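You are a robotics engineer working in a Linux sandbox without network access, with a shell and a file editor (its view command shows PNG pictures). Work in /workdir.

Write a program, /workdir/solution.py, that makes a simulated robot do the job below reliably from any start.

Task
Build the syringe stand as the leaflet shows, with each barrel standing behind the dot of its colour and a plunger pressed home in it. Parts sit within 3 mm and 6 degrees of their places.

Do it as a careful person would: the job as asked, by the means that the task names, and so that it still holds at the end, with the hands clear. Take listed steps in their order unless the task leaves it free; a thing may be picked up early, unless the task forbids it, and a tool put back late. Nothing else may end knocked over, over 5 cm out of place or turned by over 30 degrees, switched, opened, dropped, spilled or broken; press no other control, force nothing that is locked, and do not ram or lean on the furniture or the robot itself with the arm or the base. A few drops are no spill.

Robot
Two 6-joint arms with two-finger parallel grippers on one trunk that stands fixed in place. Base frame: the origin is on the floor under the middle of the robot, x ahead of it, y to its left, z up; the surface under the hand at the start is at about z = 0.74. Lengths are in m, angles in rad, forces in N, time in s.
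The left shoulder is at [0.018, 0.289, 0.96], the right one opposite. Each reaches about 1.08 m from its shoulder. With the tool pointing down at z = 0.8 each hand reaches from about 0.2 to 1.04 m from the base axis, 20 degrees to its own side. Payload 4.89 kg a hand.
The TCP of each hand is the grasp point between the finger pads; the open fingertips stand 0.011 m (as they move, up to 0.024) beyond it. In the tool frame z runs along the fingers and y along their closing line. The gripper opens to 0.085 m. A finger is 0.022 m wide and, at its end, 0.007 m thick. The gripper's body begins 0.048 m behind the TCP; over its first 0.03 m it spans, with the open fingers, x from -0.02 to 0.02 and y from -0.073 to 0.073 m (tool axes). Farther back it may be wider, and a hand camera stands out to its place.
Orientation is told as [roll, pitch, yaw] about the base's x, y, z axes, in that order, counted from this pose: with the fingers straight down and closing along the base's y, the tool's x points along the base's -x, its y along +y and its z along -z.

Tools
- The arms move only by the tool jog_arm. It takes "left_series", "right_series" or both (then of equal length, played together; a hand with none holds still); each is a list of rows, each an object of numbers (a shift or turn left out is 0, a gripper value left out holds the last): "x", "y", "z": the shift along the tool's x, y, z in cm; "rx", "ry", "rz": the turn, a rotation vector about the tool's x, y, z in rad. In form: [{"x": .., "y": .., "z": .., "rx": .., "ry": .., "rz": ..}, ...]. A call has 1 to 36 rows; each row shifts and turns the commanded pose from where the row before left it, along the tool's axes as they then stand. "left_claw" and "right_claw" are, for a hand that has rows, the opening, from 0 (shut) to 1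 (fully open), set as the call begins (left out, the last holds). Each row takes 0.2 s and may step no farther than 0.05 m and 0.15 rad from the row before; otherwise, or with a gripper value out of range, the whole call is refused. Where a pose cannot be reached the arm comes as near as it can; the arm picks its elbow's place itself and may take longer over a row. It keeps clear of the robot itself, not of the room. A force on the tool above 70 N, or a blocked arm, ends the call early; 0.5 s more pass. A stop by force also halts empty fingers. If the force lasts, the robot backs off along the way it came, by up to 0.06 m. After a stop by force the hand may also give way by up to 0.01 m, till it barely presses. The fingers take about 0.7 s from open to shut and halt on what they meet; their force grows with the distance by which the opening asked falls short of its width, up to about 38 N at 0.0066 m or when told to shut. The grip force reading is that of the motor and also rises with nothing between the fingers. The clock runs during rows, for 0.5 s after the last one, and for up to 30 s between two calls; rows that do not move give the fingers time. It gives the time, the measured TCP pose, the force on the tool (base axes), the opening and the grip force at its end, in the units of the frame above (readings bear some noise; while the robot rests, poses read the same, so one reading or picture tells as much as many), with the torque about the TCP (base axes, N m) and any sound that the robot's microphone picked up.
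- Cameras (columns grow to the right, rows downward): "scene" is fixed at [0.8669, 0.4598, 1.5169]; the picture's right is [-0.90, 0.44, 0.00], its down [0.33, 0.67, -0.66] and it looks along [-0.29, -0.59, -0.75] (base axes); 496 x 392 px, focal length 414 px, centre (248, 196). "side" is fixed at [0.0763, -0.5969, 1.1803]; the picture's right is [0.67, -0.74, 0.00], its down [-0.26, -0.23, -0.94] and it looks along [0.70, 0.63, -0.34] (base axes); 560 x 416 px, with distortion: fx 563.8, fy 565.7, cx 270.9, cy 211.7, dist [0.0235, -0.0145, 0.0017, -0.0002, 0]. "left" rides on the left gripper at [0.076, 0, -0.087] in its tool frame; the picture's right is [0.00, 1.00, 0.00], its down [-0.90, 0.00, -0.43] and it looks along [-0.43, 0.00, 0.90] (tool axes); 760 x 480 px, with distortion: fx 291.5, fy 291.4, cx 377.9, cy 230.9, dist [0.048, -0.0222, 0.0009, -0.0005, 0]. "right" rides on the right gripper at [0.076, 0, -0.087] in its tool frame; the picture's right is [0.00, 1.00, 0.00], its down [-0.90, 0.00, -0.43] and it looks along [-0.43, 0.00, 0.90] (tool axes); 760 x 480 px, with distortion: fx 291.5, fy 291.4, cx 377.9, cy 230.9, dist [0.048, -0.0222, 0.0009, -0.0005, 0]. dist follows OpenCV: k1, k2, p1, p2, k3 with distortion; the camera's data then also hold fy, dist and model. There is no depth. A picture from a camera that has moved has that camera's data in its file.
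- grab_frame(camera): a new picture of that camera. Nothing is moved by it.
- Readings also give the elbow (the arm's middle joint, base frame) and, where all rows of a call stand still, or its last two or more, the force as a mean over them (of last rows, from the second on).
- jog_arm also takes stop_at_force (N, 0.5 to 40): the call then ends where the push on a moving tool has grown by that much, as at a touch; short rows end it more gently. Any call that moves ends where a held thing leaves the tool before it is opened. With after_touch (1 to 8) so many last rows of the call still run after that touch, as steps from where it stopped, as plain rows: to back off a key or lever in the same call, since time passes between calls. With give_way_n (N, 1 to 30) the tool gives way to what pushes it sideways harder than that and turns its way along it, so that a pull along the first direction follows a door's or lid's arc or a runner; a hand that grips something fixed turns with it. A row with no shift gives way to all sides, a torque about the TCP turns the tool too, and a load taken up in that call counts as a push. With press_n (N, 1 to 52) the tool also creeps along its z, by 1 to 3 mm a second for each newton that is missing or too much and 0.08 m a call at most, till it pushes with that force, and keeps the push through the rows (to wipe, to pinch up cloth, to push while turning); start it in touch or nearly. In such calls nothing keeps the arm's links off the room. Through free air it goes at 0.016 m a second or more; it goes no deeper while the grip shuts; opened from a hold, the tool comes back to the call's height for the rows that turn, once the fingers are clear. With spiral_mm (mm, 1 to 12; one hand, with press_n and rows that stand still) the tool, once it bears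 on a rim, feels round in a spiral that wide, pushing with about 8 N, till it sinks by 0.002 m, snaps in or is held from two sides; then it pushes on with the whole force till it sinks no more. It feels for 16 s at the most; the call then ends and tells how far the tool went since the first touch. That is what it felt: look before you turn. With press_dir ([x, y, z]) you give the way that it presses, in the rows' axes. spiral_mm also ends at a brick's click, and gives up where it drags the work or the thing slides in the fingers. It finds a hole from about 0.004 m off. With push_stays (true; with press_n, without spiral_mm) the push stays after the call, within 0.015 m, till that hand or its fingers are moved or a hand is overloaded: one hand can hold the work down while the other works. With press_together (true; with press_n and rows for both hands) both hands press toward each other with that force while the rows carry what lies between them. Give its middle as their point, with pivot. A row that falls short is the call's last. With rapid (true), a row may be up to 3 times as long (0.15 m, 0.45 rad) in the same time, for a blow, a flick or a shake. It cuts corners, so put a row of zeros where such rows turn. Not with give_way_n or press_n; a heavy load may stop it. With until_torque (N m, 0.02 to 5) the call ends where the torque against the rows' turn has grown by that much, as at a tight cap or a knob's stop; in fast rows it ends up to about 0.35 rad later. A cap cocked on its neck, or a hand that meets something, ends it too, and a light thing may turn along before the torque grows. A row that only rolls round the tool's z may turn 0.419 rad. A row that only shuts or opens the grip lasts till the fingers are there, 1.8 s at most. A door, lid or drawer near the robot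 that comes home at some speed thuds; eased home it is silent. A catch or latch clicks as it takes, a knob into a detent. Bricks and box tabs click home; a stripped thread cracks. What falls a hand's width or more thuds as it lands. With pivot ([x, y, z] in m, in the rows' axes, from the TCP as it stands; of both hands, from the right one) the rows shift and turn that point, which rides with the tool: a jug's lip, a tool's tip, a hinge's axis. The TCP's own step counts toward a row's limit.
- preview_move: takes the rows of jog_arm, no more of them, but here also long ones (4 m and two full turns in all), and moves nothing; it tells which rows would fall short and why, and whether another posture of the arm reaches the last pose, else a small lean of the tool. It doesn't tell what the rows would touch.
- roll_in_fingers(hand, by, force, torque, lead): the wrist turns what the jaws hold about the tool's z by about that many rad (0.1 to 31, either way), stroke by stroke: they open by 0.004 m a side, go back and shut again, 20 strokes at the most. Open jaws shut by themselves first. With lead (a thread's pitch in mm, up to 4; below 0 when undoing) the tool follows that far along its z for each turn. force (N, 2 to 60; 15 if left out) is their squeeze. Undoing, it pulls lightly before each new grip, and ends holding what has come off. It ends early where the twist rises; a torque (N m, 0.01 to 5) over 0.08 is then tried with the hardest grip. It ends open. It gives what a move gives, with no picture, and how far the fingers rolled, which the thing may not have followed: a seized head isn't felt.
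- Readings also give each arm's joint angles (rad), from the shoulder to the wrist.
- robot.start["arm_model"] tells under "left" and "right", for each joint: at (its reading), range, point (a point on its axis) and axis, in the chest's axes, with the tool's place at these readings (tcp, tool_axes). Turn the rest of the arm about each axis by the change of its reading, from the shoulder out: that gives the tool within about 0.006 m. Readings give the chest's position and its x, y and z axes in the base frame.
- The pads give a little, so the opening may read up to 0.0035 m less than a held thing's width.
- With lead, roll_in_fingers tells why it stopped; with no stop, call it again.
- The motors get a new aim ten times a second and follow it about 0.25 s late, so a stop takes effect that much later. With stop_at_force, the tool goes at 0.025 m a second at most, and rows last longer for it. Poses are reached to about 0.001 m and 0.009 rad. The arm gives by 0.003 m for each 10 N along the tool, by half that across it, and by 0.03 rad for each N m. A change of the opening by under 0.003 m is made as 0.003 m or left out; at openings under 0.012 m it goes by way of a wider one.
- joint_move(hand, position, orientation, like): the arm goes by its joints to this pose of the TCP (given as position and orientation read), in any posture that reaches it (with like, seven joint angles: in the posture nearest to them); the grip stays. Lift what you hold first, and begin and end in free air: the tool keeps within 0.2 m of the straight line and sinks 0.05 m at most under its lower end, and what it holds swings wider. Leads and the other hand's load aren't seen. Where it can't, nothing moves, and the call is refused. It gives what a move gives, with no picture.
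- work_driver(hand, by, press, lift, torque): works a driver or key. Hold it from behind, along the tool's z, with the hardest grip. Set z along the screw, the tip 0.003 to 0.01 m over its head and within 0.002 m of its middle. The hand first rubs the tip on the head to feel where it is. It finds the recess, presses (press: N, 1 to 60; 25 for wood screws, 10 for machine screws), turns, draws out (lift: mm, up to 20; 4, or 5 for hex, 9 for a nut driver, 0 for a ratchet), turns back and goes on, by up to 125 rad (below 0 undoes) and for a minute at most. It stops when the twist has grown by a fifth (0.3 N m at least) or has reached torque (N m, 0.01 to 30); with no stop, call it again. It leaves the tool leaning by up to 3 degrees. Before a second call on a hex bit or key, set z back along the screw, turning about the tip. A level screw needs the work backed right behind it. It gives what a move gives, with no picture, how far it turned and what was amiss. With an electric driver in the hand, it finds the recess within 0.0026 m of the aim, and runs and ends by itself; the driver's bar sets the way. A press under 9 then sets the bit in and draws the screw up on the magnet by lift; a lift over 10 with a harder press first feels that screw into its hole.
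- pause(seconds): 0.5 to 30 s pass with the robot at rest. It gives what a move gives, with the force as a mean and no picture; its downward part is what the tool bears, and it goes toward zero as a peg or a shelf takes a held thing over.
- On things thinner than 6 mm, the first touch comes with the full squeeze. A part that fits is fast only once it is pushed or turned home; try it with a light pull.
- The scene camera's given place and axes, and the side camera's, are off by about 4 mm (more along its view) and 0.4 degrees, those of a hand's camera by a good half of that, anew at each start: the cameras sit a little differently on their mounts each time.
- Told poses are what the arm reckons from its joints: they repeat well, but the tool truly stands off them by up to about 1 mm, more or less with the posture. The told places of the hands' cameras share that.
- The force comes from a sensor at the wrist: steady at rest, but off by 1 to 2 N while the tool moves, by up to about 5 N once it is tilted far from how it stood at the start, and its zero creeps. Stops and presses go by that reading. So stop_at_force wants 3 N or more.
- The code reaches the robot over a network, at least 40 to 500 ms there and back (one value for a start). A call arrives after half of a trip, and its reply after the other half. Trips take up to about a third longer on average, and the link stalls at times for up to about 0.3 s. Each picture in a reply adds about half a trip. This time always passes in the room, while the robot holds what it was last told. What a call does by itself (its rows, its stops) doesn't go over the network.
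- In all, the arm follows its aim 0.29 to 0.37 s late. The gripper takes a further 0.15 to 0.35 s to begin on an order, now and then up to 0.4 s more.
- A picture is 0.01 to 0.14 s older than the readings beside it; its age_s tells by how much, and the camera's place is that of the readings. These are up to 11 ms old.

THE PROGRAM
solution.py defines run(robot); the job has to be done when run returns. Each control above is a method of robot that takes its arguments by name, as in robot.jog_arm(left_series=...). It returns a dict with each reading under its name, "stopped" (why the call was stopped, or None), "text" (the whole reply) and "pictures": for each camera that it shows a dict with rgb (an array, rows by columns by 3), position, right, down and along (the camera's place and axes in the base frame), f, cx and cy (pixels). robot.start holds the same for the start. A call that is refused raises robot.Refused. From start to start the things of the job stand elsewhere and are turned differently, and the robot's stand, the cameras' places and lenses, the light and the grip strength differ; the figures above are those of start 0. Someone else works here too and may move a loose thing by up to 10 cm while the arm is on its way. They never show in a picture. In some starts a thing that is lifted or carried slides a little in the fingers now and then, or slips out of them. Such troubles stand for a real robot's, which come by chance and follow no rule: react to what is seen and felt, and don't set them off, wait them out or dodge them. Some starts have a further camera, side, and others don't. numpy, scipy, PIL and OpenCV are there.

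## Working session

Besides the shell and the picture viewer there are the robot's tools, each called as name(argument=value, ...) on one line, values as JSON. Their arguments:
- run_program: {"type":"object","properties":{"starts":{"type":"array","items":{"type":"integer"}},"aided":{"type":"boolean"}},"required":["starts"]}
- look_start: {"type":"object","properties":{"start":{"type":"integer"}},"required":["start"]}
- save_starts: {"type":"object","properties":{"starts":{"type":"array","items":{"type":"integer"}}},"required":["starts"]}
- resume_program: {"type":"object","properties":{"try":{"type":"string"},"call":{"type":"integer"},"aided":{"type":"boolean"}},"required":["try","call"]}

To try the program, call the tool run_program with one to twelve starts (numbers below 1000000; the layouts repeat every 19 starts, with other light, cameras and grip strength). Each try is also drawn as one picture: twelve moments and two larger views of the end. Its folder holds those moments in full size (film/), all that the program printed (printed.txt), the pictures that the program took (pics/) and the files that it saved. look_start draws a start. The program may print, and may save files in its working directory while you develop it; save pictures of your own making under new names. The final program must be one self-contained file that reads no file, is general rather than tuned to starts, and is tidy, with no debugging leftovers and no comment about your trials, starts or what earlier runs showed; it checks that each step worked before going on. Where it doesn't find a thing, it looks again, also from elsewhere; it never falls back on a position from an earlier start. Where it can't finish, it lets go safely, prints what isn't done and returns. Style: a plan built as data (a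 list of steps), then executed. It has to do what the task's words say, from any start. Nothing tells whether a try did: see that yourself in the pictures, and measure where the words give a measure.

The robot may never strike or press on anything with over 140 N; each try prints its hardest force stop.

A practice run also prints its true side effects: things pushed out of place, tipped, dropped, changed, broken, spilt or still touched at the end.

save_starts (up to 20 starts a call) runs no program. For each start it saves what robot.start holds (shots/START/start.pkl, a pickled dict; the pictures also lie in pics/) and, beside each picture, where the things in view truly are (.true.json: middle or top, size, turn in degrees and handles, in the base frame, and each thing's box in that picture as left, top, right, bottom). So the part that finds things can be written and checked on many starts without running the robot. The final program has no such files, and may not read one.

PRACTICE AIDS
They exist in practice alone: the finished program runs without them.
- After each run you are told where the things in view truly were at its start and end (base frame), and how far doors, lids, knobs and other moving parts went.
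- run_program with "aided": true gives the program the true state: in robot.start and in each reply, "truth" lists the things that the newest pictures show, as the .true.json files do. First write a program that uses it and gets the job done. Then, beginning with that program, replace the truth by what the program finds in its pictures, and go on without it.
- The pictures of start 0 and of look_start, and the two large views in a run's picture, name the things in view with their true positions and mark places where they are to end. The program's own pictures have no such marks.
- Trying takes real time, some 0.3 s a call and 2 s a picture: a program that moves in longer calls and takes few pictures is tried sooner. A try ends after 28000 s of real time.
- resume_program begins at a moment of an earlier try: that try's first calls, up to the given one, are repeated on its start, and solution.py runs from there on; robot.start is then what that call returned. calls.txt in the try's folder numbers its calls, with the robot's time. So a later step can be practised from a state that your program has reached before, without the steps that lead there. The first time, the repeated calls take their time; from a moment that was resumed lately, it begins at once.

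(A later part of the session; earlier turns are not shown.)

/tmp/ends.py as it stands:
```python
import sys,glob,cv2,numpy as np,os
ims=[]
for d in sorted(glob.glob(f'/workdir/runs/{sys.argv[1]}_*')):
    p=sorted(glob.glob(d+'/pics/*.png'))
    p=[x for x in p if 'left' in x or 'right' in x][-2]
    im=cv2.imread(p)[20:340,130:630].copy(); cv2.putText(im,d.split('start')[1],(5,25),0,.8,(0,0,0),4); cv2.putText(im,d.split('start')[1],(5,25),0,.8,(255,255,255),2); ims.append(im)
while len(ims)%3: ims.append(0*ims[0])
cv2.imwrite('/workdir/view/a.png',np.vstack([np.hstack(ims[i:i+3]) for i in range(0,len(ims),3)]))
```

run_program(starts=[5012,5013,5014,5015,5016,5017,5018,5019,5020,5021,5022,5023])

```text
start 5012: the program ran to its end; ended at 978 s after 368 calls; force stops 0; side effects: none; picture: runs/052_start5012/film.png
truly, at the start (base frame, m): syringe stand base middle [0.678, 0.041, 0.758], turned -88.0 degrees; stand post middle [0.56, 0.278, 0.797], turned -66.0 degrees; stand post middle [0.576, -0.182, 0.797], turned -82.0 degrees; stand rail middle [0.509, 0.059, 0.757], turned -77.0 degrees; syringe barrel middle [0.632, -0.2, 0.805], turned 8.0 degrees; syringe barrel middle [0.645, 0.343, 0.805], turned -66.0 degrees; syringe barrel middle [0.675, -0.143, 0.805], turned -82.0 degrees; syringe barrel middle [0.619, 0.277, 0.805], turned 24.0 degrees; syringe plunger middle [0.682, -0.193, 0.794], turned -82.0 degrees; syringe plunger middle [0.665, 0.298, 0.794], turned -66.0 degrees; syringe plunger middle [0.626, -0.15, 0.794], turned -82.0 degrees; syringe plunger middle [0.599, 0.323, 0.794], turned -66.0 degrees; drying block middle [0.607, 0.299, 0.758], turned -66.0 degrees; drying block middle [0.627, -0.175, 0.758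], turned -82.0 degrees; rail rest middle [0.509, 0.059, 0.746], turned -77.0 degrees
truly, at the end (base frame, m): syringe stand base middle [0.678, 0.041, 0.758], turned -88.0 degrees; stand post middle [0.685, 0.153, 0.797], turned -71.0 degrees; stand post middle [0.692, -0.071, 0.797], turned -104.0 degrees; stand rail middle [0.688, 0.042, 0.823], turned -88.0 degrees; syringe barrel middle [0.687, 0.11, 0.805], turned 89.0 degrees; syringe barrel middle [0.687, 0.065, 0.805], turned -87.0 degrees; syringe barrel middle [0.689, 0.019, 0.805], turned -88.0 degrees; syringe barrel middle [0.691, -0.027, 0.805], turned -88.0 degrees; syringe plunger middle [0.691, -0.027, 0.83], turned -79.0 degrees; syringe plunger middle [0.687, 0.11, 0.83], turned -77.0 degrees; syringe plunger middle [0.689, 0.019, 0.83], turned -78.0 degrees; syringe plunger middle [0.687, 0.065, 0.83], turned -109.0 degrees; drying block middle [0.607, 0.299, 0.758], turned -66.0 degrees; drying block middle [0.627, -0.175, 0.758], turned -82.0 degrees
The stand is built.

start 5013: the program ran to its end; ended at 941 s after 356 calls; force stops 0; side effects: none; picture: runs/052_start5013/film.png
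truly, at the start (base frame, m): syringe stand base middle [0.732, -0.03, 0.758], turned 105.0 degrees; stand post middle [0.629, 0.171, 0.797], turned -82.0 degrees; stand post middle [0.569, -0.28, 0.797], turned -98.0 degrees; stand rail middle [0.565, -0.041, 0.757], turned -102.0 degrees; syringe barrel middle [0.619, -0.312, 0.805], turned -8.0 degrees; syringe barrel middle [0.729, 0.21, 0.805], turned -82.0 degrees; syringe barrel middle [0.675, -0.27, 0.805], turned -98.0 degrees; syringe barrel middle [0.686, 0.154, 0.805], turned 8.0 degrees; syringe plunger middle [0.668, -0.32, 0.794], turned -98.0 degrees; syringe plunger middle [0.736, 0.16, 0.794], turned -82.0 degrees; syringe plunger middle [0.626, -0.263, 0.794], turned -98.0 degrees; syringe plunger middle [0.68, 0.203, 0.794], turned -82.0 degrees; drying block middle [0.62, -0.287, 0.758], turned -98.0 degrees; drying block middle [0.681, 0.178, 0.758], turned -82.0 degrees; rail rest middle [0.565, -0.041, 0.746], turned -102.0 degrees; syringe leaflet middle [1.004, -0.115, 0.873], turned -76.0 degrees
truly, at the end (base frame, m): syringe stand base middle [0.732, -0.03, 0.758], turned 105.0 degrees; stand post middle [0.693, 0.075, 0.797], turned -75.0 degrees; stand post middle [0.753, -0.141, 0.797], turned -89.0 degrees; stand rail middle [0.723, -0.033, 0.823], turned -75.0 degrees; syringe barrel middle [0.741, -0.099, 0.805], turned -74.0 degrees; syringe barrel middle [0.729, -0.055, 0.805], turned -75.0 degrees; syringe barrel middle [0.716, -0.011, 0.805], turned -74.0 degrees; syringe barrel middle [0.705, 0.034, 0.805], turned -75.0 degrees; syringe plunger middle [0.741, -0.099, 0.83], turned -78.0 degrees; syringe plunger middle [0.705, 0.034, 0.83], turned -91.0 degrees; syringe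 plunger middle [0.729, -0.055, 0.83], turned -81.0 degrees; syringe plunger middle [0.716, -0.011, 0.83], turned -86.0 degrees; drying block middle [0.62, -0.287, 0.758], turned -98.0 degrees
The stand is built.

start 5014: the program ran to its end; ended at 1189 s after 420 calls; force stops 0; side effects: none; picture: runs/052_start5014/film.png
truly, at the start (base frame, m): syringe stand base middle [0.745, -0.131, 0.758], turned 68.0 degrees; stand post middle [0.694, 0.101, 0.797], turned -50.0 degrees; stand post middle [0.666, -0.351, 0.797], turned -104.0 degrees; stand rail middle [0.559, -0.123, 0.757], turned -101.0 degrees; syringe barrel middle [0.713, -0.388, 0.805], turned -14.0 degrees; syringe barrel middle [0.758, 0.187, 0.805], turned -50.0 degrees; syringe barrel middle [0.773, -0.352, 0.805], turned -104.0 degrees; syringe barrel middle [0.751, 0.117, 0.805], turned 40.0 degrees; syringe plunger middle [0.761, -0.4, 0.794], turned -104.0 degrees; syringe plunger middle [0.79, 0.148, 0.794], turned -50.0 degrees; syringe plunger middle [0.725, -0.34, 0.794], turned -104.0 degrees; syringe plunger middle [0.719, 0.155, 0.794], turned -50.0 degrees; drying block middle [0.734, 0.135, 0.758], turned -50.0 degrees; drying block middle [0.717, -0.364, 0.758], turned -104.0 degrees; rail rest middle [0.559, -0.123, 0.746], turned -101.0 degrees
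truly, at the end (base frame, m): syringe stand base middle [0.746, -0.13, 0.758], turned 68.0 degrees; stand post middle [0.779, -0.022, 0.797], turned -53.0 degrees; stand post middle [0.693, -0.229, 0.797], turned -82.0 degrees; stand rail middle [0.736, -0.126, 0.823], turned -112.0 degrees; syringe barrel middle [0.71, -0.189, 0.805], turned 67.0 degrees; syringe barrel middle [0.727, -0.147, 0.805], turned -112.0 degrees; syringe barrel middle [0.745, -0.105, 0.805], turned -113.0 degrees; syringe barrel middle [0.762, -0.062, 0.805], turned 69.0 degrees; syringe plunger middle [0.71, -0.189, 0.83], turned -111.0 degrees; syringe plunger middle [0.762, -0.062, 0.83], turned -92.0 degrees; syringe plunger middle [0.727, -0.147, 0.83], turned -98.0 degrees; syringe plunger middle [0.745, -0.105, 0.83], turned -89.0 degrees; rail rest middle [0.559, -0.123, 0.746], turned -101.0 degrees
Setback while trying to build in the plunger: the plunger has slipped out.
The stand is built.

start 5015: the program ran to its end; ended at 1100 s after 424 calls; force stops 0; side effects: none; picture: runs/052_start5015/film.png
truly, at the start (base frame, m): syringe stand base middle [0.745, -0.051, 0.758], turned 114.0 degrees; stand post middle [0.618, 0.24, 0.797], turned -111.0 degrees; stand post middle [0.65, -0.326, 0.797], turned -94.0 degrees; stand rail middle [0.567, -0.083, 0.757], turned -76.0 degrees; syringe barrel middle [0.702, -0.354, 0.805], turned -4.0 degrees; syringe barrel middle [0.724, 0.227, 0.805], turned -111.0 degrees; syringe barrel middle [0.756, -0.308, 0.805], turned -94.0 degrees; syringe barrel middle [0.659, 0.198, 0.805], turned -21.0 degrees; syringe plunger middle [0.752, -0.358, 0.794], turned -94.0 degrees; syringe plunger middle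 [0.706, 0.18, 0.794], turned -111.0 degrees; syringe plunger middle [0.706, -0.304, 0.794], turned -94.0 degrees; syringe plunger middle [0.677, 0.245, 0.794], turned -111.0 degrees; drying block middle [0.702, -0.329, 0.758], turned -94.0 degrees; drying block middle [0.666, 0.222, 0.758], turned -111.0 degrees; rail rest middle [0.567, -0.083, 0.746], turned -76.0 degrees
truly, at the end (base frame, m): syringe stand base middle [0.745, -0.051, 0.758], turned 114.0 degrees; stand post middle [0.69, 0.048, 0.797], turned -112.0 degrees; stand post middle [0.782, -0.157, 0.797], turned -80.0 degrees; stand rail middle [0.736, -0.054, 0.823], turned -66.0 degrees; syringe barrel middle [0.764, -0.117, 0.805], turned -64.0 degrees; syringe barrel middle [0.745, -0.075, 0.805], turned -66.0 degrees; syringe barrel middle [0.726, -0.033, 0.805], turned -64.0 degrees; syringe barrel middle [0.708, 0.009, 0.805], turned -66.0 degrees; syringe plunger middle [0.764, -0.117, 0.83], turned -80.0 degrees; syringe plunger middle [0.708, 0.009, 0.83], turned -148.0 degrees; syringe plunger middle [0.745, -0.075, 0.83], turned -140.0 degrees; syringe plunger middle [0.726, -0.033, 0.83], turned -130.0 degrees; drying block middle [0.667, 0.223, 0.758], turned -111.0 degrees; drying block middle [0.702, -0.329, 0.758], turned -94.0 degrees
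Setback while trying to build in the plunger: the plunger is not where it was.
The stand is built.

start 5016: the program ran to its end; ended at 927 s after 344 calls; force stops 0; side effects: none; picture: runs/052_start5016/film.png
truly, at the start (base frame, m): syringe stand base middle [0.749, -0.083, 0.758], turned -78.0 degrees; stand post middle [0.626, 0.181, 0.797], turned -63.0 degrees; stand post middle [0.697, -0.341, 0.797], turned -66.0 degrees; stand rail middle [0.583, -0.148, 0.757], turned -85.0 degrees; syringe barrel middle [0.756, -0.341, 0.805], turned 24.0 degrees; syringe barrel middle [0.707, 0.251, 0.805], turned -63.0 degrees; syringe barrel middle [0.781, -0.275, 0.805], turned -66.0 degrees; syringe barrel middle [0.686, 0.184, 0.805], turned 27.0 degrees; syringe plunger middle [0.802, -0.321, 0.794], turned -66.0 degrees; syringe plunger middle [0.73, 0.206, 0.794], turned -63.0 degrees; syringe plunger middle [0.736, -0.296, 0.794], turned -66.0 degrees; syringe plunger middle [0.663, 0.228, 0.794], turned -63.0 degrees; drying block middle [0.672, 0.205, 0.758], turned -63.0 degrees; rail rest middle [0.583, -0.148, 0.746], turned -85.0 degrees; drying block middle [0.744, -0.319, 0.758], turned -66.0 degrees
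truly, at the end (base frame, m): syringe stand base middle [0.749, -0.083, 0.758], turned -78.0 degrees; stand post middle [0.735, 0.028, 0.797], turned -63.0 degrees; stand post middle [0.782, -0.191, 0.797], turned -63.0 degrees; stand rail middle [0.759, -0.081, 0.823], turned -78.0 degrees; syringe barrel middle [0.744, -0.014, 0.805], turned -79.0 degrees; syringe barrel middle [0.754, -0.059, 0.805], turned -77.0 degrees; syringe barrel middle [0.764, -0.104, 0.805], turned -80.0 degrees; syringe barrel middle [0.773, -0.149, 0.805], turned -80.0 degrees; syringe plunger middle [0.773, -0.149, 0.83], turned -58.0 degrees; syringe plunger middle [0.744, -0.014, 0.83], turned -89.0 degrees; syringe plunger middle [0.764, -0.104, 0.83], turned -41.0 degrees; syringe plunger middle [0.754, -0.059, 0.83], turned -86.0 degrees; rail rest middle [0.582, -0.148, 0.746], turned -85.0 degrees; drying block middle [0.672, 0.205, 0.758], turned -63.0 degrees
The stand is built.

start 5017: the program ran to its end; ended at 958 s after 381 calls; force stops 0; side effects: none; picture: runs/052_start5017/film.png
truly, at the start (base frame, m): syringe stand base middle [0.819, 0.071, 0.758], turned -73.0 degrees; stand post middle [0.683, 0.337, 0.797], turned -96.0 degrees; stand post middle [0.737, -0.172, 0.797], turned -76.0 degrees; stand rail middle [0.622, 0.051, 0.757], turned -105.0 degrees; syringe barrel middle [0.795, -0.182, 0.805], turned 14.0 degrees; syringe barrel middle [0.789, 0.351, 0.805], turned -96.0 degrees; syringe barrel middle [0.831, -0.122, 0.805], turned -76.0 degrees; syringe barrel middle [0.734, 0.306, 0.805], turned -6.0 degrees; syringe plunger middle [0.844, -0.17, 0.794], turned -76.0 degrees; syringe plunger middle [0.784, 0.301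, 0.794], turned -96.0 degrees; syringe plunger middle [0.783, -0.134, 0.794], turned -76.0 degrees; syringe plunger middle [0.739, 0.356, 0.794], turned -96.0 degrees; drying block middle [0.735, 0.331, 0.758], turned -96.0 degrees; rail rest middle [0.622, 0.051, 0.746], turned -105.0 degrees; drying block middle [0.787, -0.159, 0.758], turned -76.0 degrees
truly, at the end (base frame, m): syringe stand base middle [0.819, 0.071, 0.758], turned -73.0 degrees; stand post middle [0.795, 0.181, 0.797], turned -102.0 degrees; stand post middle [0.861, -0.033, 0.797], turned -87.0 degrees; stand rail middle [0.828, 0.074, 0.823], turned -73.0 degrees; syringe barrel middle [0.807, 0.14, 0.805], turned 109.0 degrees; syringe barrel middle [0.821, 0.096, 0.805], turned -73.0 degrees; syringe barrel middle [0.835, 0.052, 0.805], turned -75.0 degrees; syringe barrel middle [0.848, 0.008, 0.805], turned -74.0 degrees; syringe plunger middle [0.848, 0.008, 0.83], turned -90.0 degrees; syringe plunger middle [0.807, 0.14, 0.83], turned -102.0 degrees; syringe plunger middle [0.835, 0.052, 0.83], turned -57.0 degrees; syringe plunger middle [0.821, 0.096, 0.83], turned -93.0 degrees
The stand is built.

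start 5018: the program ran to its end; ended at 983 s after 368 calls; force stops 0; side effects: none; picture: runs/052_start5018/film.png
truly, at the start (base frame, m): syringe stand base middle [0.826, 0.055, 0.758], turned -75.0 degrees; stand post middle [0.626, 0.28, 0.797], turned -79.0 degrees; stand post middle [0.72, -0.18, 0.797], turned -116.0 degrees; stand rail middle [0.626, 0.055, 0.757], turned -82.0 degrees; syringe barrel middle [0.757, -0.226, 0.805], turned -26.0 degrees; syringe barrel middle [0.723, 0.325, 0.805], turned -79.0 degrees; syringe barrel middle [0.824, -0.204, 0.805], turned -116.0 degrees; syringe barrel middle [0.684, 0.266, 0.805], turned 11.0 degrees; syringe plunger middle [0.802, -0.249, 0.794], turned -116.0 degrees; syringe plunger middle [0.733, 0.276, 0.794], turned -79.0 degrees; syringe plunger middle [0.78, -0.182, 0.794], turned -116.0 degrees; syringe plunger middle [0.674, 0.315, 0.794], turned -79.0 degrees; drying block middle [0.677, 0.29, 0.758], turned -79.0 degrees; drying block middle [0.767, -0.203, 0.758], turned -116.0 degrees; rail rest middle [0.626, 0.055, 0.746], turned -82.0 degrees
truly, at the end (base frame, m): syringe stand base middle [0.826, 0.056, 0.758], turned -75.0 degrees; stand post middle [0.808, 0.167, 0.797], turned -121.0 degrees; stand post middle [0.864, -0.05, 0.797], turned -107.0 degrees; stand rail middle [0.836, 0.058, 0.823], turned -76.0 degrees; syringe barrel middle [0.819, 0.124, 0.805], turned -77.0 degrees; syringe barrel middle [0.83, 0.081, 0.805], turned -75.0 degrees; syringe barrel middle [0.842, 0.036, 0.805], turned -76.0 degrees; syringe barrel middle [0.853, -0.009, 0.805], turned -74.0 degrees; syringe plunger middle [0.853, -0.009, 0.83], turned -88.0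 degrees; syringe plunger middle [0.819, 0.124, 0.83], turned -93.0 degrees; syringe plunger middle [0.842, 0.036, 0.83], turned -79.0 degrees; syringe plunger middle [0.83, 0.081, 0.83], turned -103.0 degrees; drying block middle [0.677, 0.29, 0.758], turned -79.0 degrees
The stand is built.

start 5019: the program ran to its end; ended at 1088 s after 419 calls; force stops 0; side effects: none; picture: runs/052_start5019/film.png
truly, at the start (base frame, m): syringe stand base middle [0.814, 0.091, 0.758], turned -94.0 degrees; stand post middle [0.59, 0.345, 0.797], turned -103.0 degrees; stand post middle [0.719, -0.157, 0.797], turned -62.0 degrees; stand rail middle [0.655, 0.088, 0.757], turned -114.0 degrees; syringe barrel middle [0.779, -0.154, 0.805], turned 28.0 degrees; syringe barrel middle [0.697, 0.347, 0.805], turned -103.0 degrees; syringe barrel middle [0.8, -0.086, 0.805], turned -62.0 degrees; syringe barrel middle [0.637, 0.309, 0.805], turned -13.0 degrees; syringe plunger middle [0.823, -0.131, 0.794], turned -62.0 degrees; syringe plunger middle [0.686, 0.298, 0.794], turned -103.0 degrees; syringe plunger middle [0.755, -0.11, 0.794], turned -62.0 degrees; syringe plunger middle [0.648, 0.358, 0.794], turned -103.0 degrees; drying block middle [0.641, 0.334, 0.758], turned -103.0 degrees; drying block middle [0.765, -0.133, 0.758], turned -62.0 degrees; rail rest middle [0.655, 0.088, 0.746], turned -114.0 degrees
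truly, at the end (base frame, m): syringe stand base middle [0.814, 0.091, 0.758], turned -94.0 degrees; stand post middle [0.833, 0.202, 0.797], turned -109.0 degrees; stand post middle [0.816, -0.021, 0.797], turned -110.0 degrees; stand rail middle [0.824, 0.09, 0.823], turned 86.0 degrees; syringe barrel middle [0.829, 0.159, 0.805], turned 87.0 degrees; syringe barrel middle [0.826, 0.113, 0.805], turned -96.0 degrees; syringe barrel middle [0.823, 0.068, 0.805], turned -95.0 degrees; syringe barrel middle [0.819, 0.022, 0.805], turned -96.0 degrees; syringe plunger middle [0.819, 0.022, 0.83], turned -59.0 degrees; syringe plunger middle [0.829, 0.159, 0.83], turned -128.0 degrees; syringe plunger middle [0.822, 0.068, 0.83], turned -61.0 degrees; syringe plunger middle [0.826, 0.113, 0.83], turned -120.0 degrees; drying block middle [0.641, 0.334, 0.758], turned -103.0 degrees
The stand is built.

start 5020: the program ran to its end; ended at 981 s after 378 calls; force stops 0; side effects: none; picture: runs/052_start5020/film.png
truly, at the start (base frame, m): syringe stand base middle [0.836, 0.006, 0.758], turned -69.0 degrees; stand post middle [0.761, 0.269, 0.797], turned -91.0 degrees; stand post middle [0.813, -0.277, 0.797], turned -76.0 degrees; stand rail middle [0.677, 0.007, 0.757], turned -96.0 degrees; syringe barrel middle [0.871, -0.288, 0.805], turned 14.0 degrees; syringe barrel middle [0.866, 0.292, 0.805], turned -91.0 degrees; syringe barrel middle [0.907, -0.227, 0.805], turned -76.0 degrees; syringe barrel middle [0.815, 0.243, 0.805], turned -1.0 degrees; syringe plunger middle [0.92, -0.276, 0.794], turned -76.0 degrees; syringe plunger middle [0.865, 0.242, 0.794], turned -91.0 degrees; syringe plunger middle [0.859, -0.24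, 0.794], turned -76.0 degrees; syringe plunger middle [0.816, 0.293, 0.794], turned -91.0 degrees; drying block middle [0.863, -0.264, 0.758], turned -76.0 degrees; drying block middle [0.813, 0.268, 0.758], turned -91.0 degrees; rail rest middle [0.677, 0.007, 0.746], turned -96.0 degrees
truly, at the end (base frame, m): syringe stand base middle [0.836, 0.006, 0.758], turned -69.0 degrees; stand post middle [0.805, 0.115, 0.797], turned -86.0 degrees; stand post middle [0.885, -0.095, 0.797], turned -69.0 degrees; stand rail middle [0.845, 0.009, 0.823], turned -69.0 degrees; syringe barrel middle [0.82, 0.074, 0.805], turned -68.0 degrees; syringe barrel middle [0.837, 0.031, 0.805], turned -68.0 degrees; syringe barrel middle [0.853, -0.012, 0.805], turned -71.0 degrees; syringe barrel middle [0.869, -0.055, 0.805], turned -72.0 degrees; syringe plunger middle [0.869, -0.055, 0.83], turned -40.0 degrees; syringe plunger middle [0.82, 0.074, 0.83], turned -105.0 degrees; syringe plunger middle [0.853, -0.012, 0.83], turned -37.0 degrees; syringe plunger middle [0.837, 0.031, 0.83], turned -100.0 degrees
The stand is built.

start 5021: the program ran to its end; ended at 924 s after 382 calls; force stops 0; side effects: none; picture: runs/052_start5021/film.png
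truly, at the start (base frame, m): syringe stand base middle [0.705, 0.078, 0.758], turned -86.0 degrees; stand post middle [0.624, 0.308, 0.797], turned -78.0 degrees; stand post middle [0.694, -0.155, 0.797], turned -103.0 degrees; stand rail middle [0.593, 0.05, 0.757], turned -96.0 degrees; syringe barrel middle [0.741, -0.191, 0.805], turned -13.0 degrees; syringe barrel middle [0.72, 0.355, 0.805], turned -78.0 degrees; syringe barrel middle [0.801, -0.154, 0.805], turned -103.0 degrees; syringe barrel middle [0.682, 0.296, 0.805], turned 12.0 degrees; syringe plunger middle [0.79, -0.202, 0.794], turned -103.0 degrees; syringe plunger middle [0.731, 0.306, 0.794], turned -78.0 degrees; syringe plunger middle [0.753, -0.142, 0.794], turned -103.0 degrees; syringe plunger middle [0.671, 0.344, 0.794], turned -78.0 degrees; drying block middle [0.745, -0.166, 0.758], turned -103.0 degrees; drying block middle [0.674, 0.32, 0.758], turned -78.0 degrees; rail rest middle [0.593, 0.05, 0.746], turned -96.0 degrees; syringe leaflet middle [0.907, 0.204, 0.873], turned -85.0 degrees
truly, at the end (base frame, m): syringe stand base middle [0.705, 0.078, 0.758], turned -86.0 degrees; stand post middle [0.708, 0.19, 0.797], turned -102.0 degrees; stand post middle [0.723, -0.034, 0.797], turned -116.0 degrees; stand rail middle [0.715, 0.078, 0.823], turned -86.0 degrees; syringe barrel middle [0.711, 0.147, 0.805], turned 92.0 degrees; syringe barrel middle [0.714, 0.101, 0.805], turned -86.0 degrees; syringe barrel middle [0.717, 0.055, 0.805], turned -87.0 degrees; syringe barrel middle [0.72, 0.009, 0.805], turned -86.0 degrees; syringe plunger middle [0.72, 0.009, 0.83], turned -109.0 degrees; syringe plunger middle [0.711, 0.147, 0.83], turned -71.0 degrees; syringe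 plunger middle [0.717, 0.055, 0.83], turned -109.0 degrees; syringe plunger middle [0.714, 0.101, 0.83], turned -59.0 degrees; drying block middle [0.674, 0.319, 0.758], turned -77.0 degrees
The stand is built.

start 5022: the program ran to its end; ended at 996 s after 410 calls; force stops 0; side effects: none; picture: runs/052_start5022/film.png
truly, at the start (base frame, m): syringe stand base middle [0.668, -0.072, 0.758], turned 90.0 degrees; stand post middle [0.588, 0.169, 0.797], turned -103.0 degrees; stand post middle [0.6, -0.351, 0.797], turned -71.0 degrees; stand rail middle [0.509, -0.057, 0.757], turned -84.0 degrees; syringe barrel middle [0.659, -0.356, 0.805], turned 19.0 degrees; syringe barrel middle [0.695, 0.171, 0.805], turned -103.0 degrees; syringe barrel middle [0.689, -0.293, 0.805], turned -71.0 degrees; syringe barrel middle [0.635, 0.133, 0.805], turned -13.0 degrees; syringe plunger middle [0.706, -0.34, 0.794], turned -71.0 degrees; syringe plunger middle [0.684, 0.122, 0.794], turned -103.0 degrees; syringe plunger middle [0.642, -0.309, 0.794], turned -71.0 degrees; syringe plunger middle [0.646, 0.182, 0.794], turned -103.0 degrees; drying block middle [0.639, 0.158, 0.758], turned -103.0 degrees; drying block middle [0.649, -0.333, 0.758], turned -71.0 degrees; rail rest middle [0.509, -0.057, 0.746], turned -84.0 degrees; syringe leaflet middle [0.934, -0.057, 0.873], turned -111.0 degrees
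truly, at the end (base frame, m): syringe stand base middle [0.668, -0.072, 0.758], turned 90.0 degrees; stand post middle [0.659, 0.04, 0.797], turned -104.0 degrees; stand post middle [0.658, -0.184, 0.797], turned -61.0 degrees; stand rail middle [0.658, -0.072, 0.823], turned -90.0 degrees; syringe barrel middle [0.658, -0.141, 0.805], turned 90.0 degrees; syringe barrel middle [0.658, -0.095, 0.805], turned -90.0 degrees; syringe barrel middle [0.658, -0.049, 0.805], turned -90.0 degrees; syringe barrel middle [0.658, -0.003, 0.805], turned -89.0 degrees; syringe plunger middle [0.658, -0.141, 0.83], turned -70.0 degrees; syringe plunger middle [0.658, -0.003, 0.83], turned -113.0 degrees; syringe plunger middle [0.658, -0.095, 0.83], turned -83.0 degrees; syringe plunger middle [0.658, -0.049, 0.83], turned -108.0 degrees; drying block middle [0.649, -0.334, 0.758], turned -71.0 degrees; drying block middle [0.639, 0.158, 0.758], turned -103.0 degrees
Setback while trying to build in the plunger: the plunger is not where it was.
The stand is built.

start 5023: the program ran to its end; ended at 929 s after 372 calls; force stops 0; side effects: none; picture: runs/052_start5023/film.png
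truly, at the start (base frame, m): syringe stand base middle [0.752, 0.032, 0.758], turned -75.0 degrees; stand post middle [0.633, 0.26, 0.797], turned -65.0 degrees; stand post middle [0.668, -0.187, 0.797], turned -112.0 degrees; stand rail middle [0.579, 0.046, 0.757], turned -120.0 degrees; syringe barrel middle [0.709, -0.23, 0.805], turned -22.0 degrees; syringe barrel middle [0.718, 0.326, 0.805], turned -65.0 degrees; syringe barrel middle [0.774, -0.202, 0.805], turned -112.0 degrees; syringe barrel middle [0.693, 0.259, 0.805], turned 25.0 degrees; syringe plunger middle [0.755, -0.248, 0.794], turned -112.0 degrees; syringe plunger middle [0.738, 0.28, 0.794], turned -65.0 degrees; syringe plunger middle [0.727, -0.184, 0.794], turned -112.0 degrees; syringe plunger middle [0.672, 0.305, 0.794], turned -65.0 degrees; drying block middle [0.681, 0.281, 0.758], turned -65.0 degrees; drying block middle [0.716, -0.206, 0.758], turned -112.0 degrees; rail rest middle [0.579, 0.046, 0.746], turned -120.0 degrees
truly, at the end (base frame, m): syringe stand base middle [0.752, 0.032, 0.758], turned -75.0 degrees; stand post middle [0.733, 0.143, 0.797], turned -73.0 degrees; stand post middle [0.789, -0.073, 0.797], turned -106.0 degrees; stand rail middle [0.762, 0.035, 0.823], turned 104.0 degrees; syringe barrel middle [0.745, 0.101, 0.805], turned -76.0 degrees; syringe barrel middle [0.755, 0.057, 0.805], turned -74.0 degrees; syringe barrel middle [0.767, 0.013, 0.805], turned -77.0 degrees; syringe barrel middle [0.778, -0.032, 0.805], turned -76.0 degrees; syringe plunger middle [0.778, -0.032, 0.83], turned -95.0 degrees; syringe plunger middle [0.745, 0.101, 0.83], turned -109.0 degrees; syringe plunger middle [0.767, 0.013, 0.83], turned -101.0 degrees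; syringe plunger middle [0.755, 0.057, 0.83], turned -81.0 degrees; drying block middle [0.681, 0.282, 0.758], turned -66.0 degrees
The stand is built.
```

```bash
cd /workdir && cat > /tmp/chk.py <<'E'
import numpy as np
R={
5012:((.678,.041,-88),[(.685,.153),(.692,-.071)],(.688,.042,-88),[(.687,.110,89),(.687,.065,-87),(.689,.019,-88),(.691,-.027,-88)]),
5013:((.732,-.030,105),[(.693,.075),(.753,-.141)],(.723,-.033,-75),[(.741,-.099,-74),(.729,-.055,-75),(.716,-.011,-74),(.705,.034,-75)]),
5014:((.746,-.130,68),[(.779,-.022),(.693,-.229)],(.736,-.126,-112),[(.710,-.189,67),(.727,-.147,-112),(.745,-.105,-113),(.762,-.062,69)]),
5015:((.745,-.051,114),[(.690,.048),(.782,-.157)],(.736,-.054,-66),[(.764,-.117,-64),(.745,-.075,-66),(.726,-.033,-64),(.708,.009,-66)]),
5016:((.749,-.083,-78),[(.735,.028),(.782,-.191)],(.759,-.081,-78),[(.744,-.014,-79),(.754,-.059,-77),(.764,-.104,-80),(.773,-.149,-80)]),
5017:((.819,.071,-73),[(.795,.181),(.861,-.033)],(.828,.074,-73),[(.807,.140,109),(.821,.096,-73),(.835,.052,-75),(.848,.008,-74)]),
5018:((.826,.056,-75),[(.808,.167),(.864,-.050)],(.836,.058,-76),[(.819,.124,-77),(.830,.081,-75),(.842,.036,-76),(.853,-.009,-74)]),
5019:((.814,.091,-94),[(.833,.202),(.816,-.021)],(.824,.090,86),[(.829,.159,87),(.826,.113,-96),(.823,.068,-95),(.819,.022,-96)]),
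5020:((.836,.006,-69),[(.805,.115),(.885,-.095)],(.845,.009,-69),[(.820,.074,-68),(.837,.031,-68),(.853,-.012,-71),(.869,-.055,-72)]),
5021:((.705,.078,-86),[(.708,.190),(.723,-.034)],(.715,.078,-86),[(.711,.147,92),(.714,.101,-86),(.717,.055,-87),(.720,.009,-86)]),
5022:((.668,-.072,90),[(.659,.040),(.658,-.184)],(.658,-.072,-90),[(.658,-.141,90),(.658,-.095,-90),(.658,-.049,-90),(.658,-.003,-89)]),
5023:((.752,.032,-75),[(.733,.143),(.789,-.073)],(.762,.035,104),[(.745,.101,-76),(.755,.057,-74),(.767,.013,-77),(.778,-.032,-76)])}
for s,(b,P,r,B) in R.items():
    a=np.radians(b[2]); M=np.array([[np.cos(a),-np.sin(a)],[np.sin(a),np.cos(a)]])
    d=lambda p,H:min(np.linalg.norm(np.array(b[:2])+M@(h,.01)-p[:2]) for h in H)*1e3
    t=lambda y:abs((y-b[2]+90)%180-90)
    print(s,'worst mm %.1f'%max([d(p,(-.112,.112)) for p in P]+[d(r,(0,))]+[d(p,(-.069,-.023,.023,.069)) for p in B]),'worst deg',max(t(p[2]) for p in B+[r]))
E
python /tmp/chk.py; python /tmp/ends.py 052
```

```text
5012 worst mm 1.4 worst deg 3
5013 worst mm 1.7 worst deg 1
5014 worst mm 2.1 worst deg 1
5015 worst mm 1.2 worst deg 2
5016 worst mm 0.8 worst deg 2
5017 worst mm 1.4 worst deg 2
5018 worst mm 1.7 worst deg 2
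5019 worst mm 1.2 worst deg 2
5020 worst mm 1.1 worst deg 3
5021 worst mm 1.0 worst deg 2
5022 worst mm 1.0 worst deg 1
5023 worst mm 1.8 worst deg 2
```

View /workdir/view/a.png

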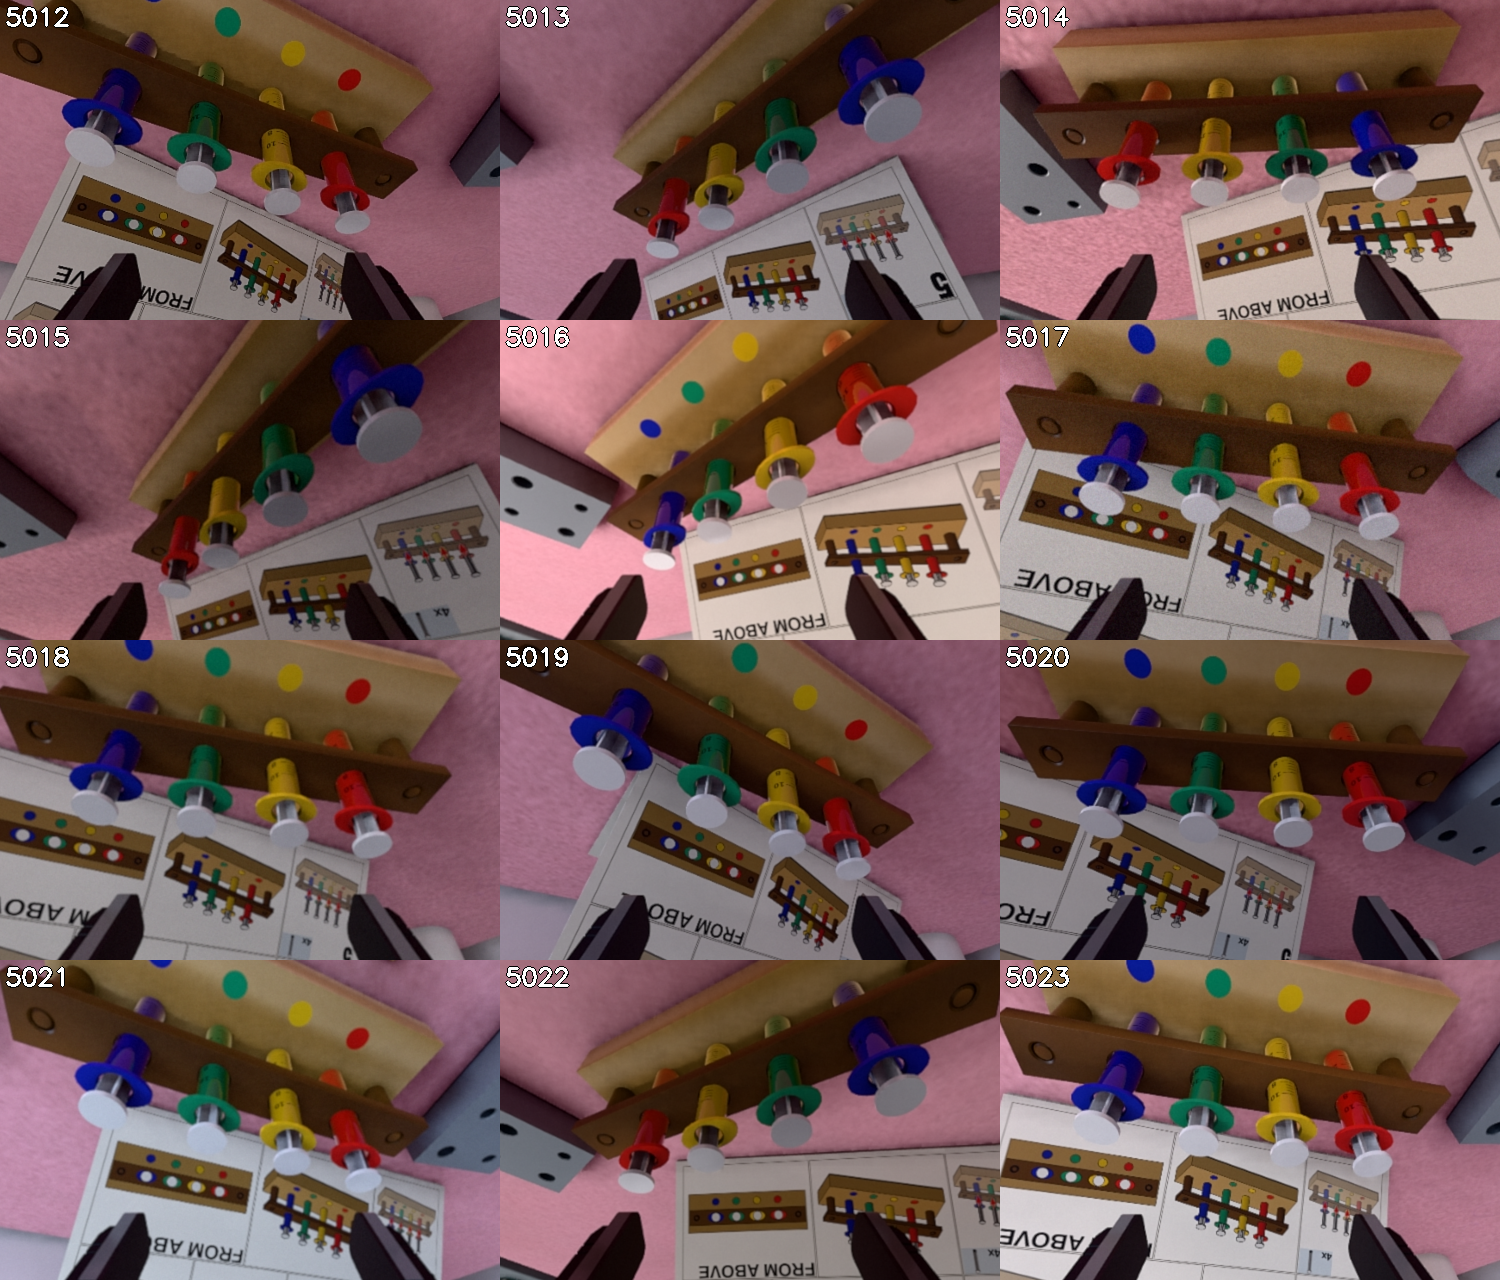

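```bash
cd /workdir && ls runs/052_start5013/film | tail -5; for s in 5015 5022; do echo $s; awk '{print $1,$2,$4}' runs/052_start$s/calls.txt | awk '{printf "%s%s", ($3=="grab_frame"? "G"$1" ":"."), ""}'; echo; done
```

```text
07_377s.png
08_475s.png
09_589s.png
10_777s.png
11_941s.png
5015
...G4 .G6 .G8 .G10 .G12 .G14 .G16 .G18 ..G21 ..G24 .G26 .G28 .G30 .G32 ..G35 ..G38 .....G44 G45 ..G48 G49 .G51 G52 ..G55 G56 ...G60 ..G63 ......G70 G71 ..G74 G75 ..G78 G79 ..G82 G83 ...G87 ..G90 .....G96 G97 ..G100 G101 .G103 G104 ..G107 G108 ..G111 ..G114 .....G120 G121 ..G124 G125 ...G129 G130 ...G134 ..G137 ......G144 G145 ..G148 G149 ...G153 G154 ...G158 ..G161 ......G168 G169 ..G172 G173 ...G177 G178 ...G182 ..G185 ......G192 G193 ..G196 G197 ...G201 G202 ...G206 .G208 ...G212 .G214 .......G222 .G224 ..G227 .G229 .......G237 .G239 ...G243 .G245 .......G253 .G255 ..G258 ..G261 ......G268 G269 ..G272 G273 ...G277 G278 ..G281 ..G284 ....G289 G290 ..G293 G294 ...G298 G299 ...G303 .G305 .G307 .G309 ..G312 .G314 ...G318 ..G321 .....G327 G328 ..G331 G332 ...G336 G337 ..G340 G341 ..G344 ..G347 ....G352 G353 ..G356 G357 .G359 G360 .G362 G363 .G365 G366 ...G370 G371 ..G374 .....G380 ......G387 .......G395 ........G404 .G406 ...G410 .G412 .......G420 .G422 ..
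5022
...G4 .G6 .G8 .G10 ..G13 .G15 .G17 .G19 .G21 ..G24 .G26 .G28 .G30 .G32 ..G35 ..G38 .....G44 G45 ..G48 G49 .G51 G52 ..G55 G56 ...G60 ..G63 ......G70 G71 ..G74 G75 .G77 G78 ..G81 G82 ..G85 ..G88 ......G95 G96 ..G99 G100 .G102 G103 ..G106 G107 ...G111 ..G114 .....G120 G121 ..G124 G125 ...G129 G130 ..G133 G134 ...G138 ..G141 ......G148 G149 ..G152 G153 ...G157 G158 ...G162 ..G165 ......G172 G173 ..G176 G177 ...G181 G182 ...G186 ..G189 ......G196 G197 ..G200 G201 ...G205 G206 ..G209 .G211 ...G215 .G217 .......G225 .G227 ..G230 .G232 .......G240 .G242 ..G245 .G247 .......G255 .G257 ..G260 .G262 .......G270 .G272 ..G275 ..G278 ......G285 G286 ..G289 G290 ...G294 G295 ..G298 ..G301 ....G306 G307 ..G310 G311 ...G315 G316 ...G320 .G322 .G324 .G326 ..G329 .G331 ...G335 ..G338 .....G344 G345 ..G348 G349 ...G353 G354 ..G357 ..G360 ....G365 G366 ..G369 G370 ...G374 G375 ..G378 .....G384 ......G391 ......G398 .......G406 .G408 ..
```

```bash
cd /workdir && cat > /tmp/sh.py <<'E'
import glob,cv2,numpy as np,os
ims=[]
for s in (5013,5014,5015,5022):
    f=sorted(glob.glob(f'runs/052_start{s}/film/*.png'))[-1]; im=cv2.imread(f); im=cv2.resize(im,(760,int(760*im.shape[0]/im.shape[1])),interpolation=cv2.INTER_CUBIC)
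    cv2.putText(im,str(s),(5,25),0,.8,(255,255,255),2); ims.append(im)
h=min(i.shape[0] for i in ims); ims=[i[:h] for i in ims]
cv2.imwrite('view/a.png',np.vstack([np.hstack(ims[:2]),np.hstack(ims[2:])]))
ims=[]
for s,calls in ((5015,(281,284,289,290,293,294,298,299)),(5022,(298,301,306,307,310,311,315,316))):
    P=sorted(glob.glob(f'runs/052_start{s}/pics/*.png')); P=[p for p in P if not os.path.basename(p).startswith('000')]
    G=[int(l.split()[0]) for l in open(f'runs/052_start{s}/calls.txt') if 'grab_frame' in l]
    for c in (calls[1],calls[4],calls[6],calls[7]):
        im=cv2.imread(P[G.index(c)]); cv2.putText(im,f'{s} {c}',(5,25),0,.8,(255,255,255),2); ims.append(im)
cv2.imwrite('view/b.png',np.vstack([np.hstack(ims[k:k+2]) for k in range(0,8,2)]))
E
python /tmp/sh.py
```

```text
(no output)
```

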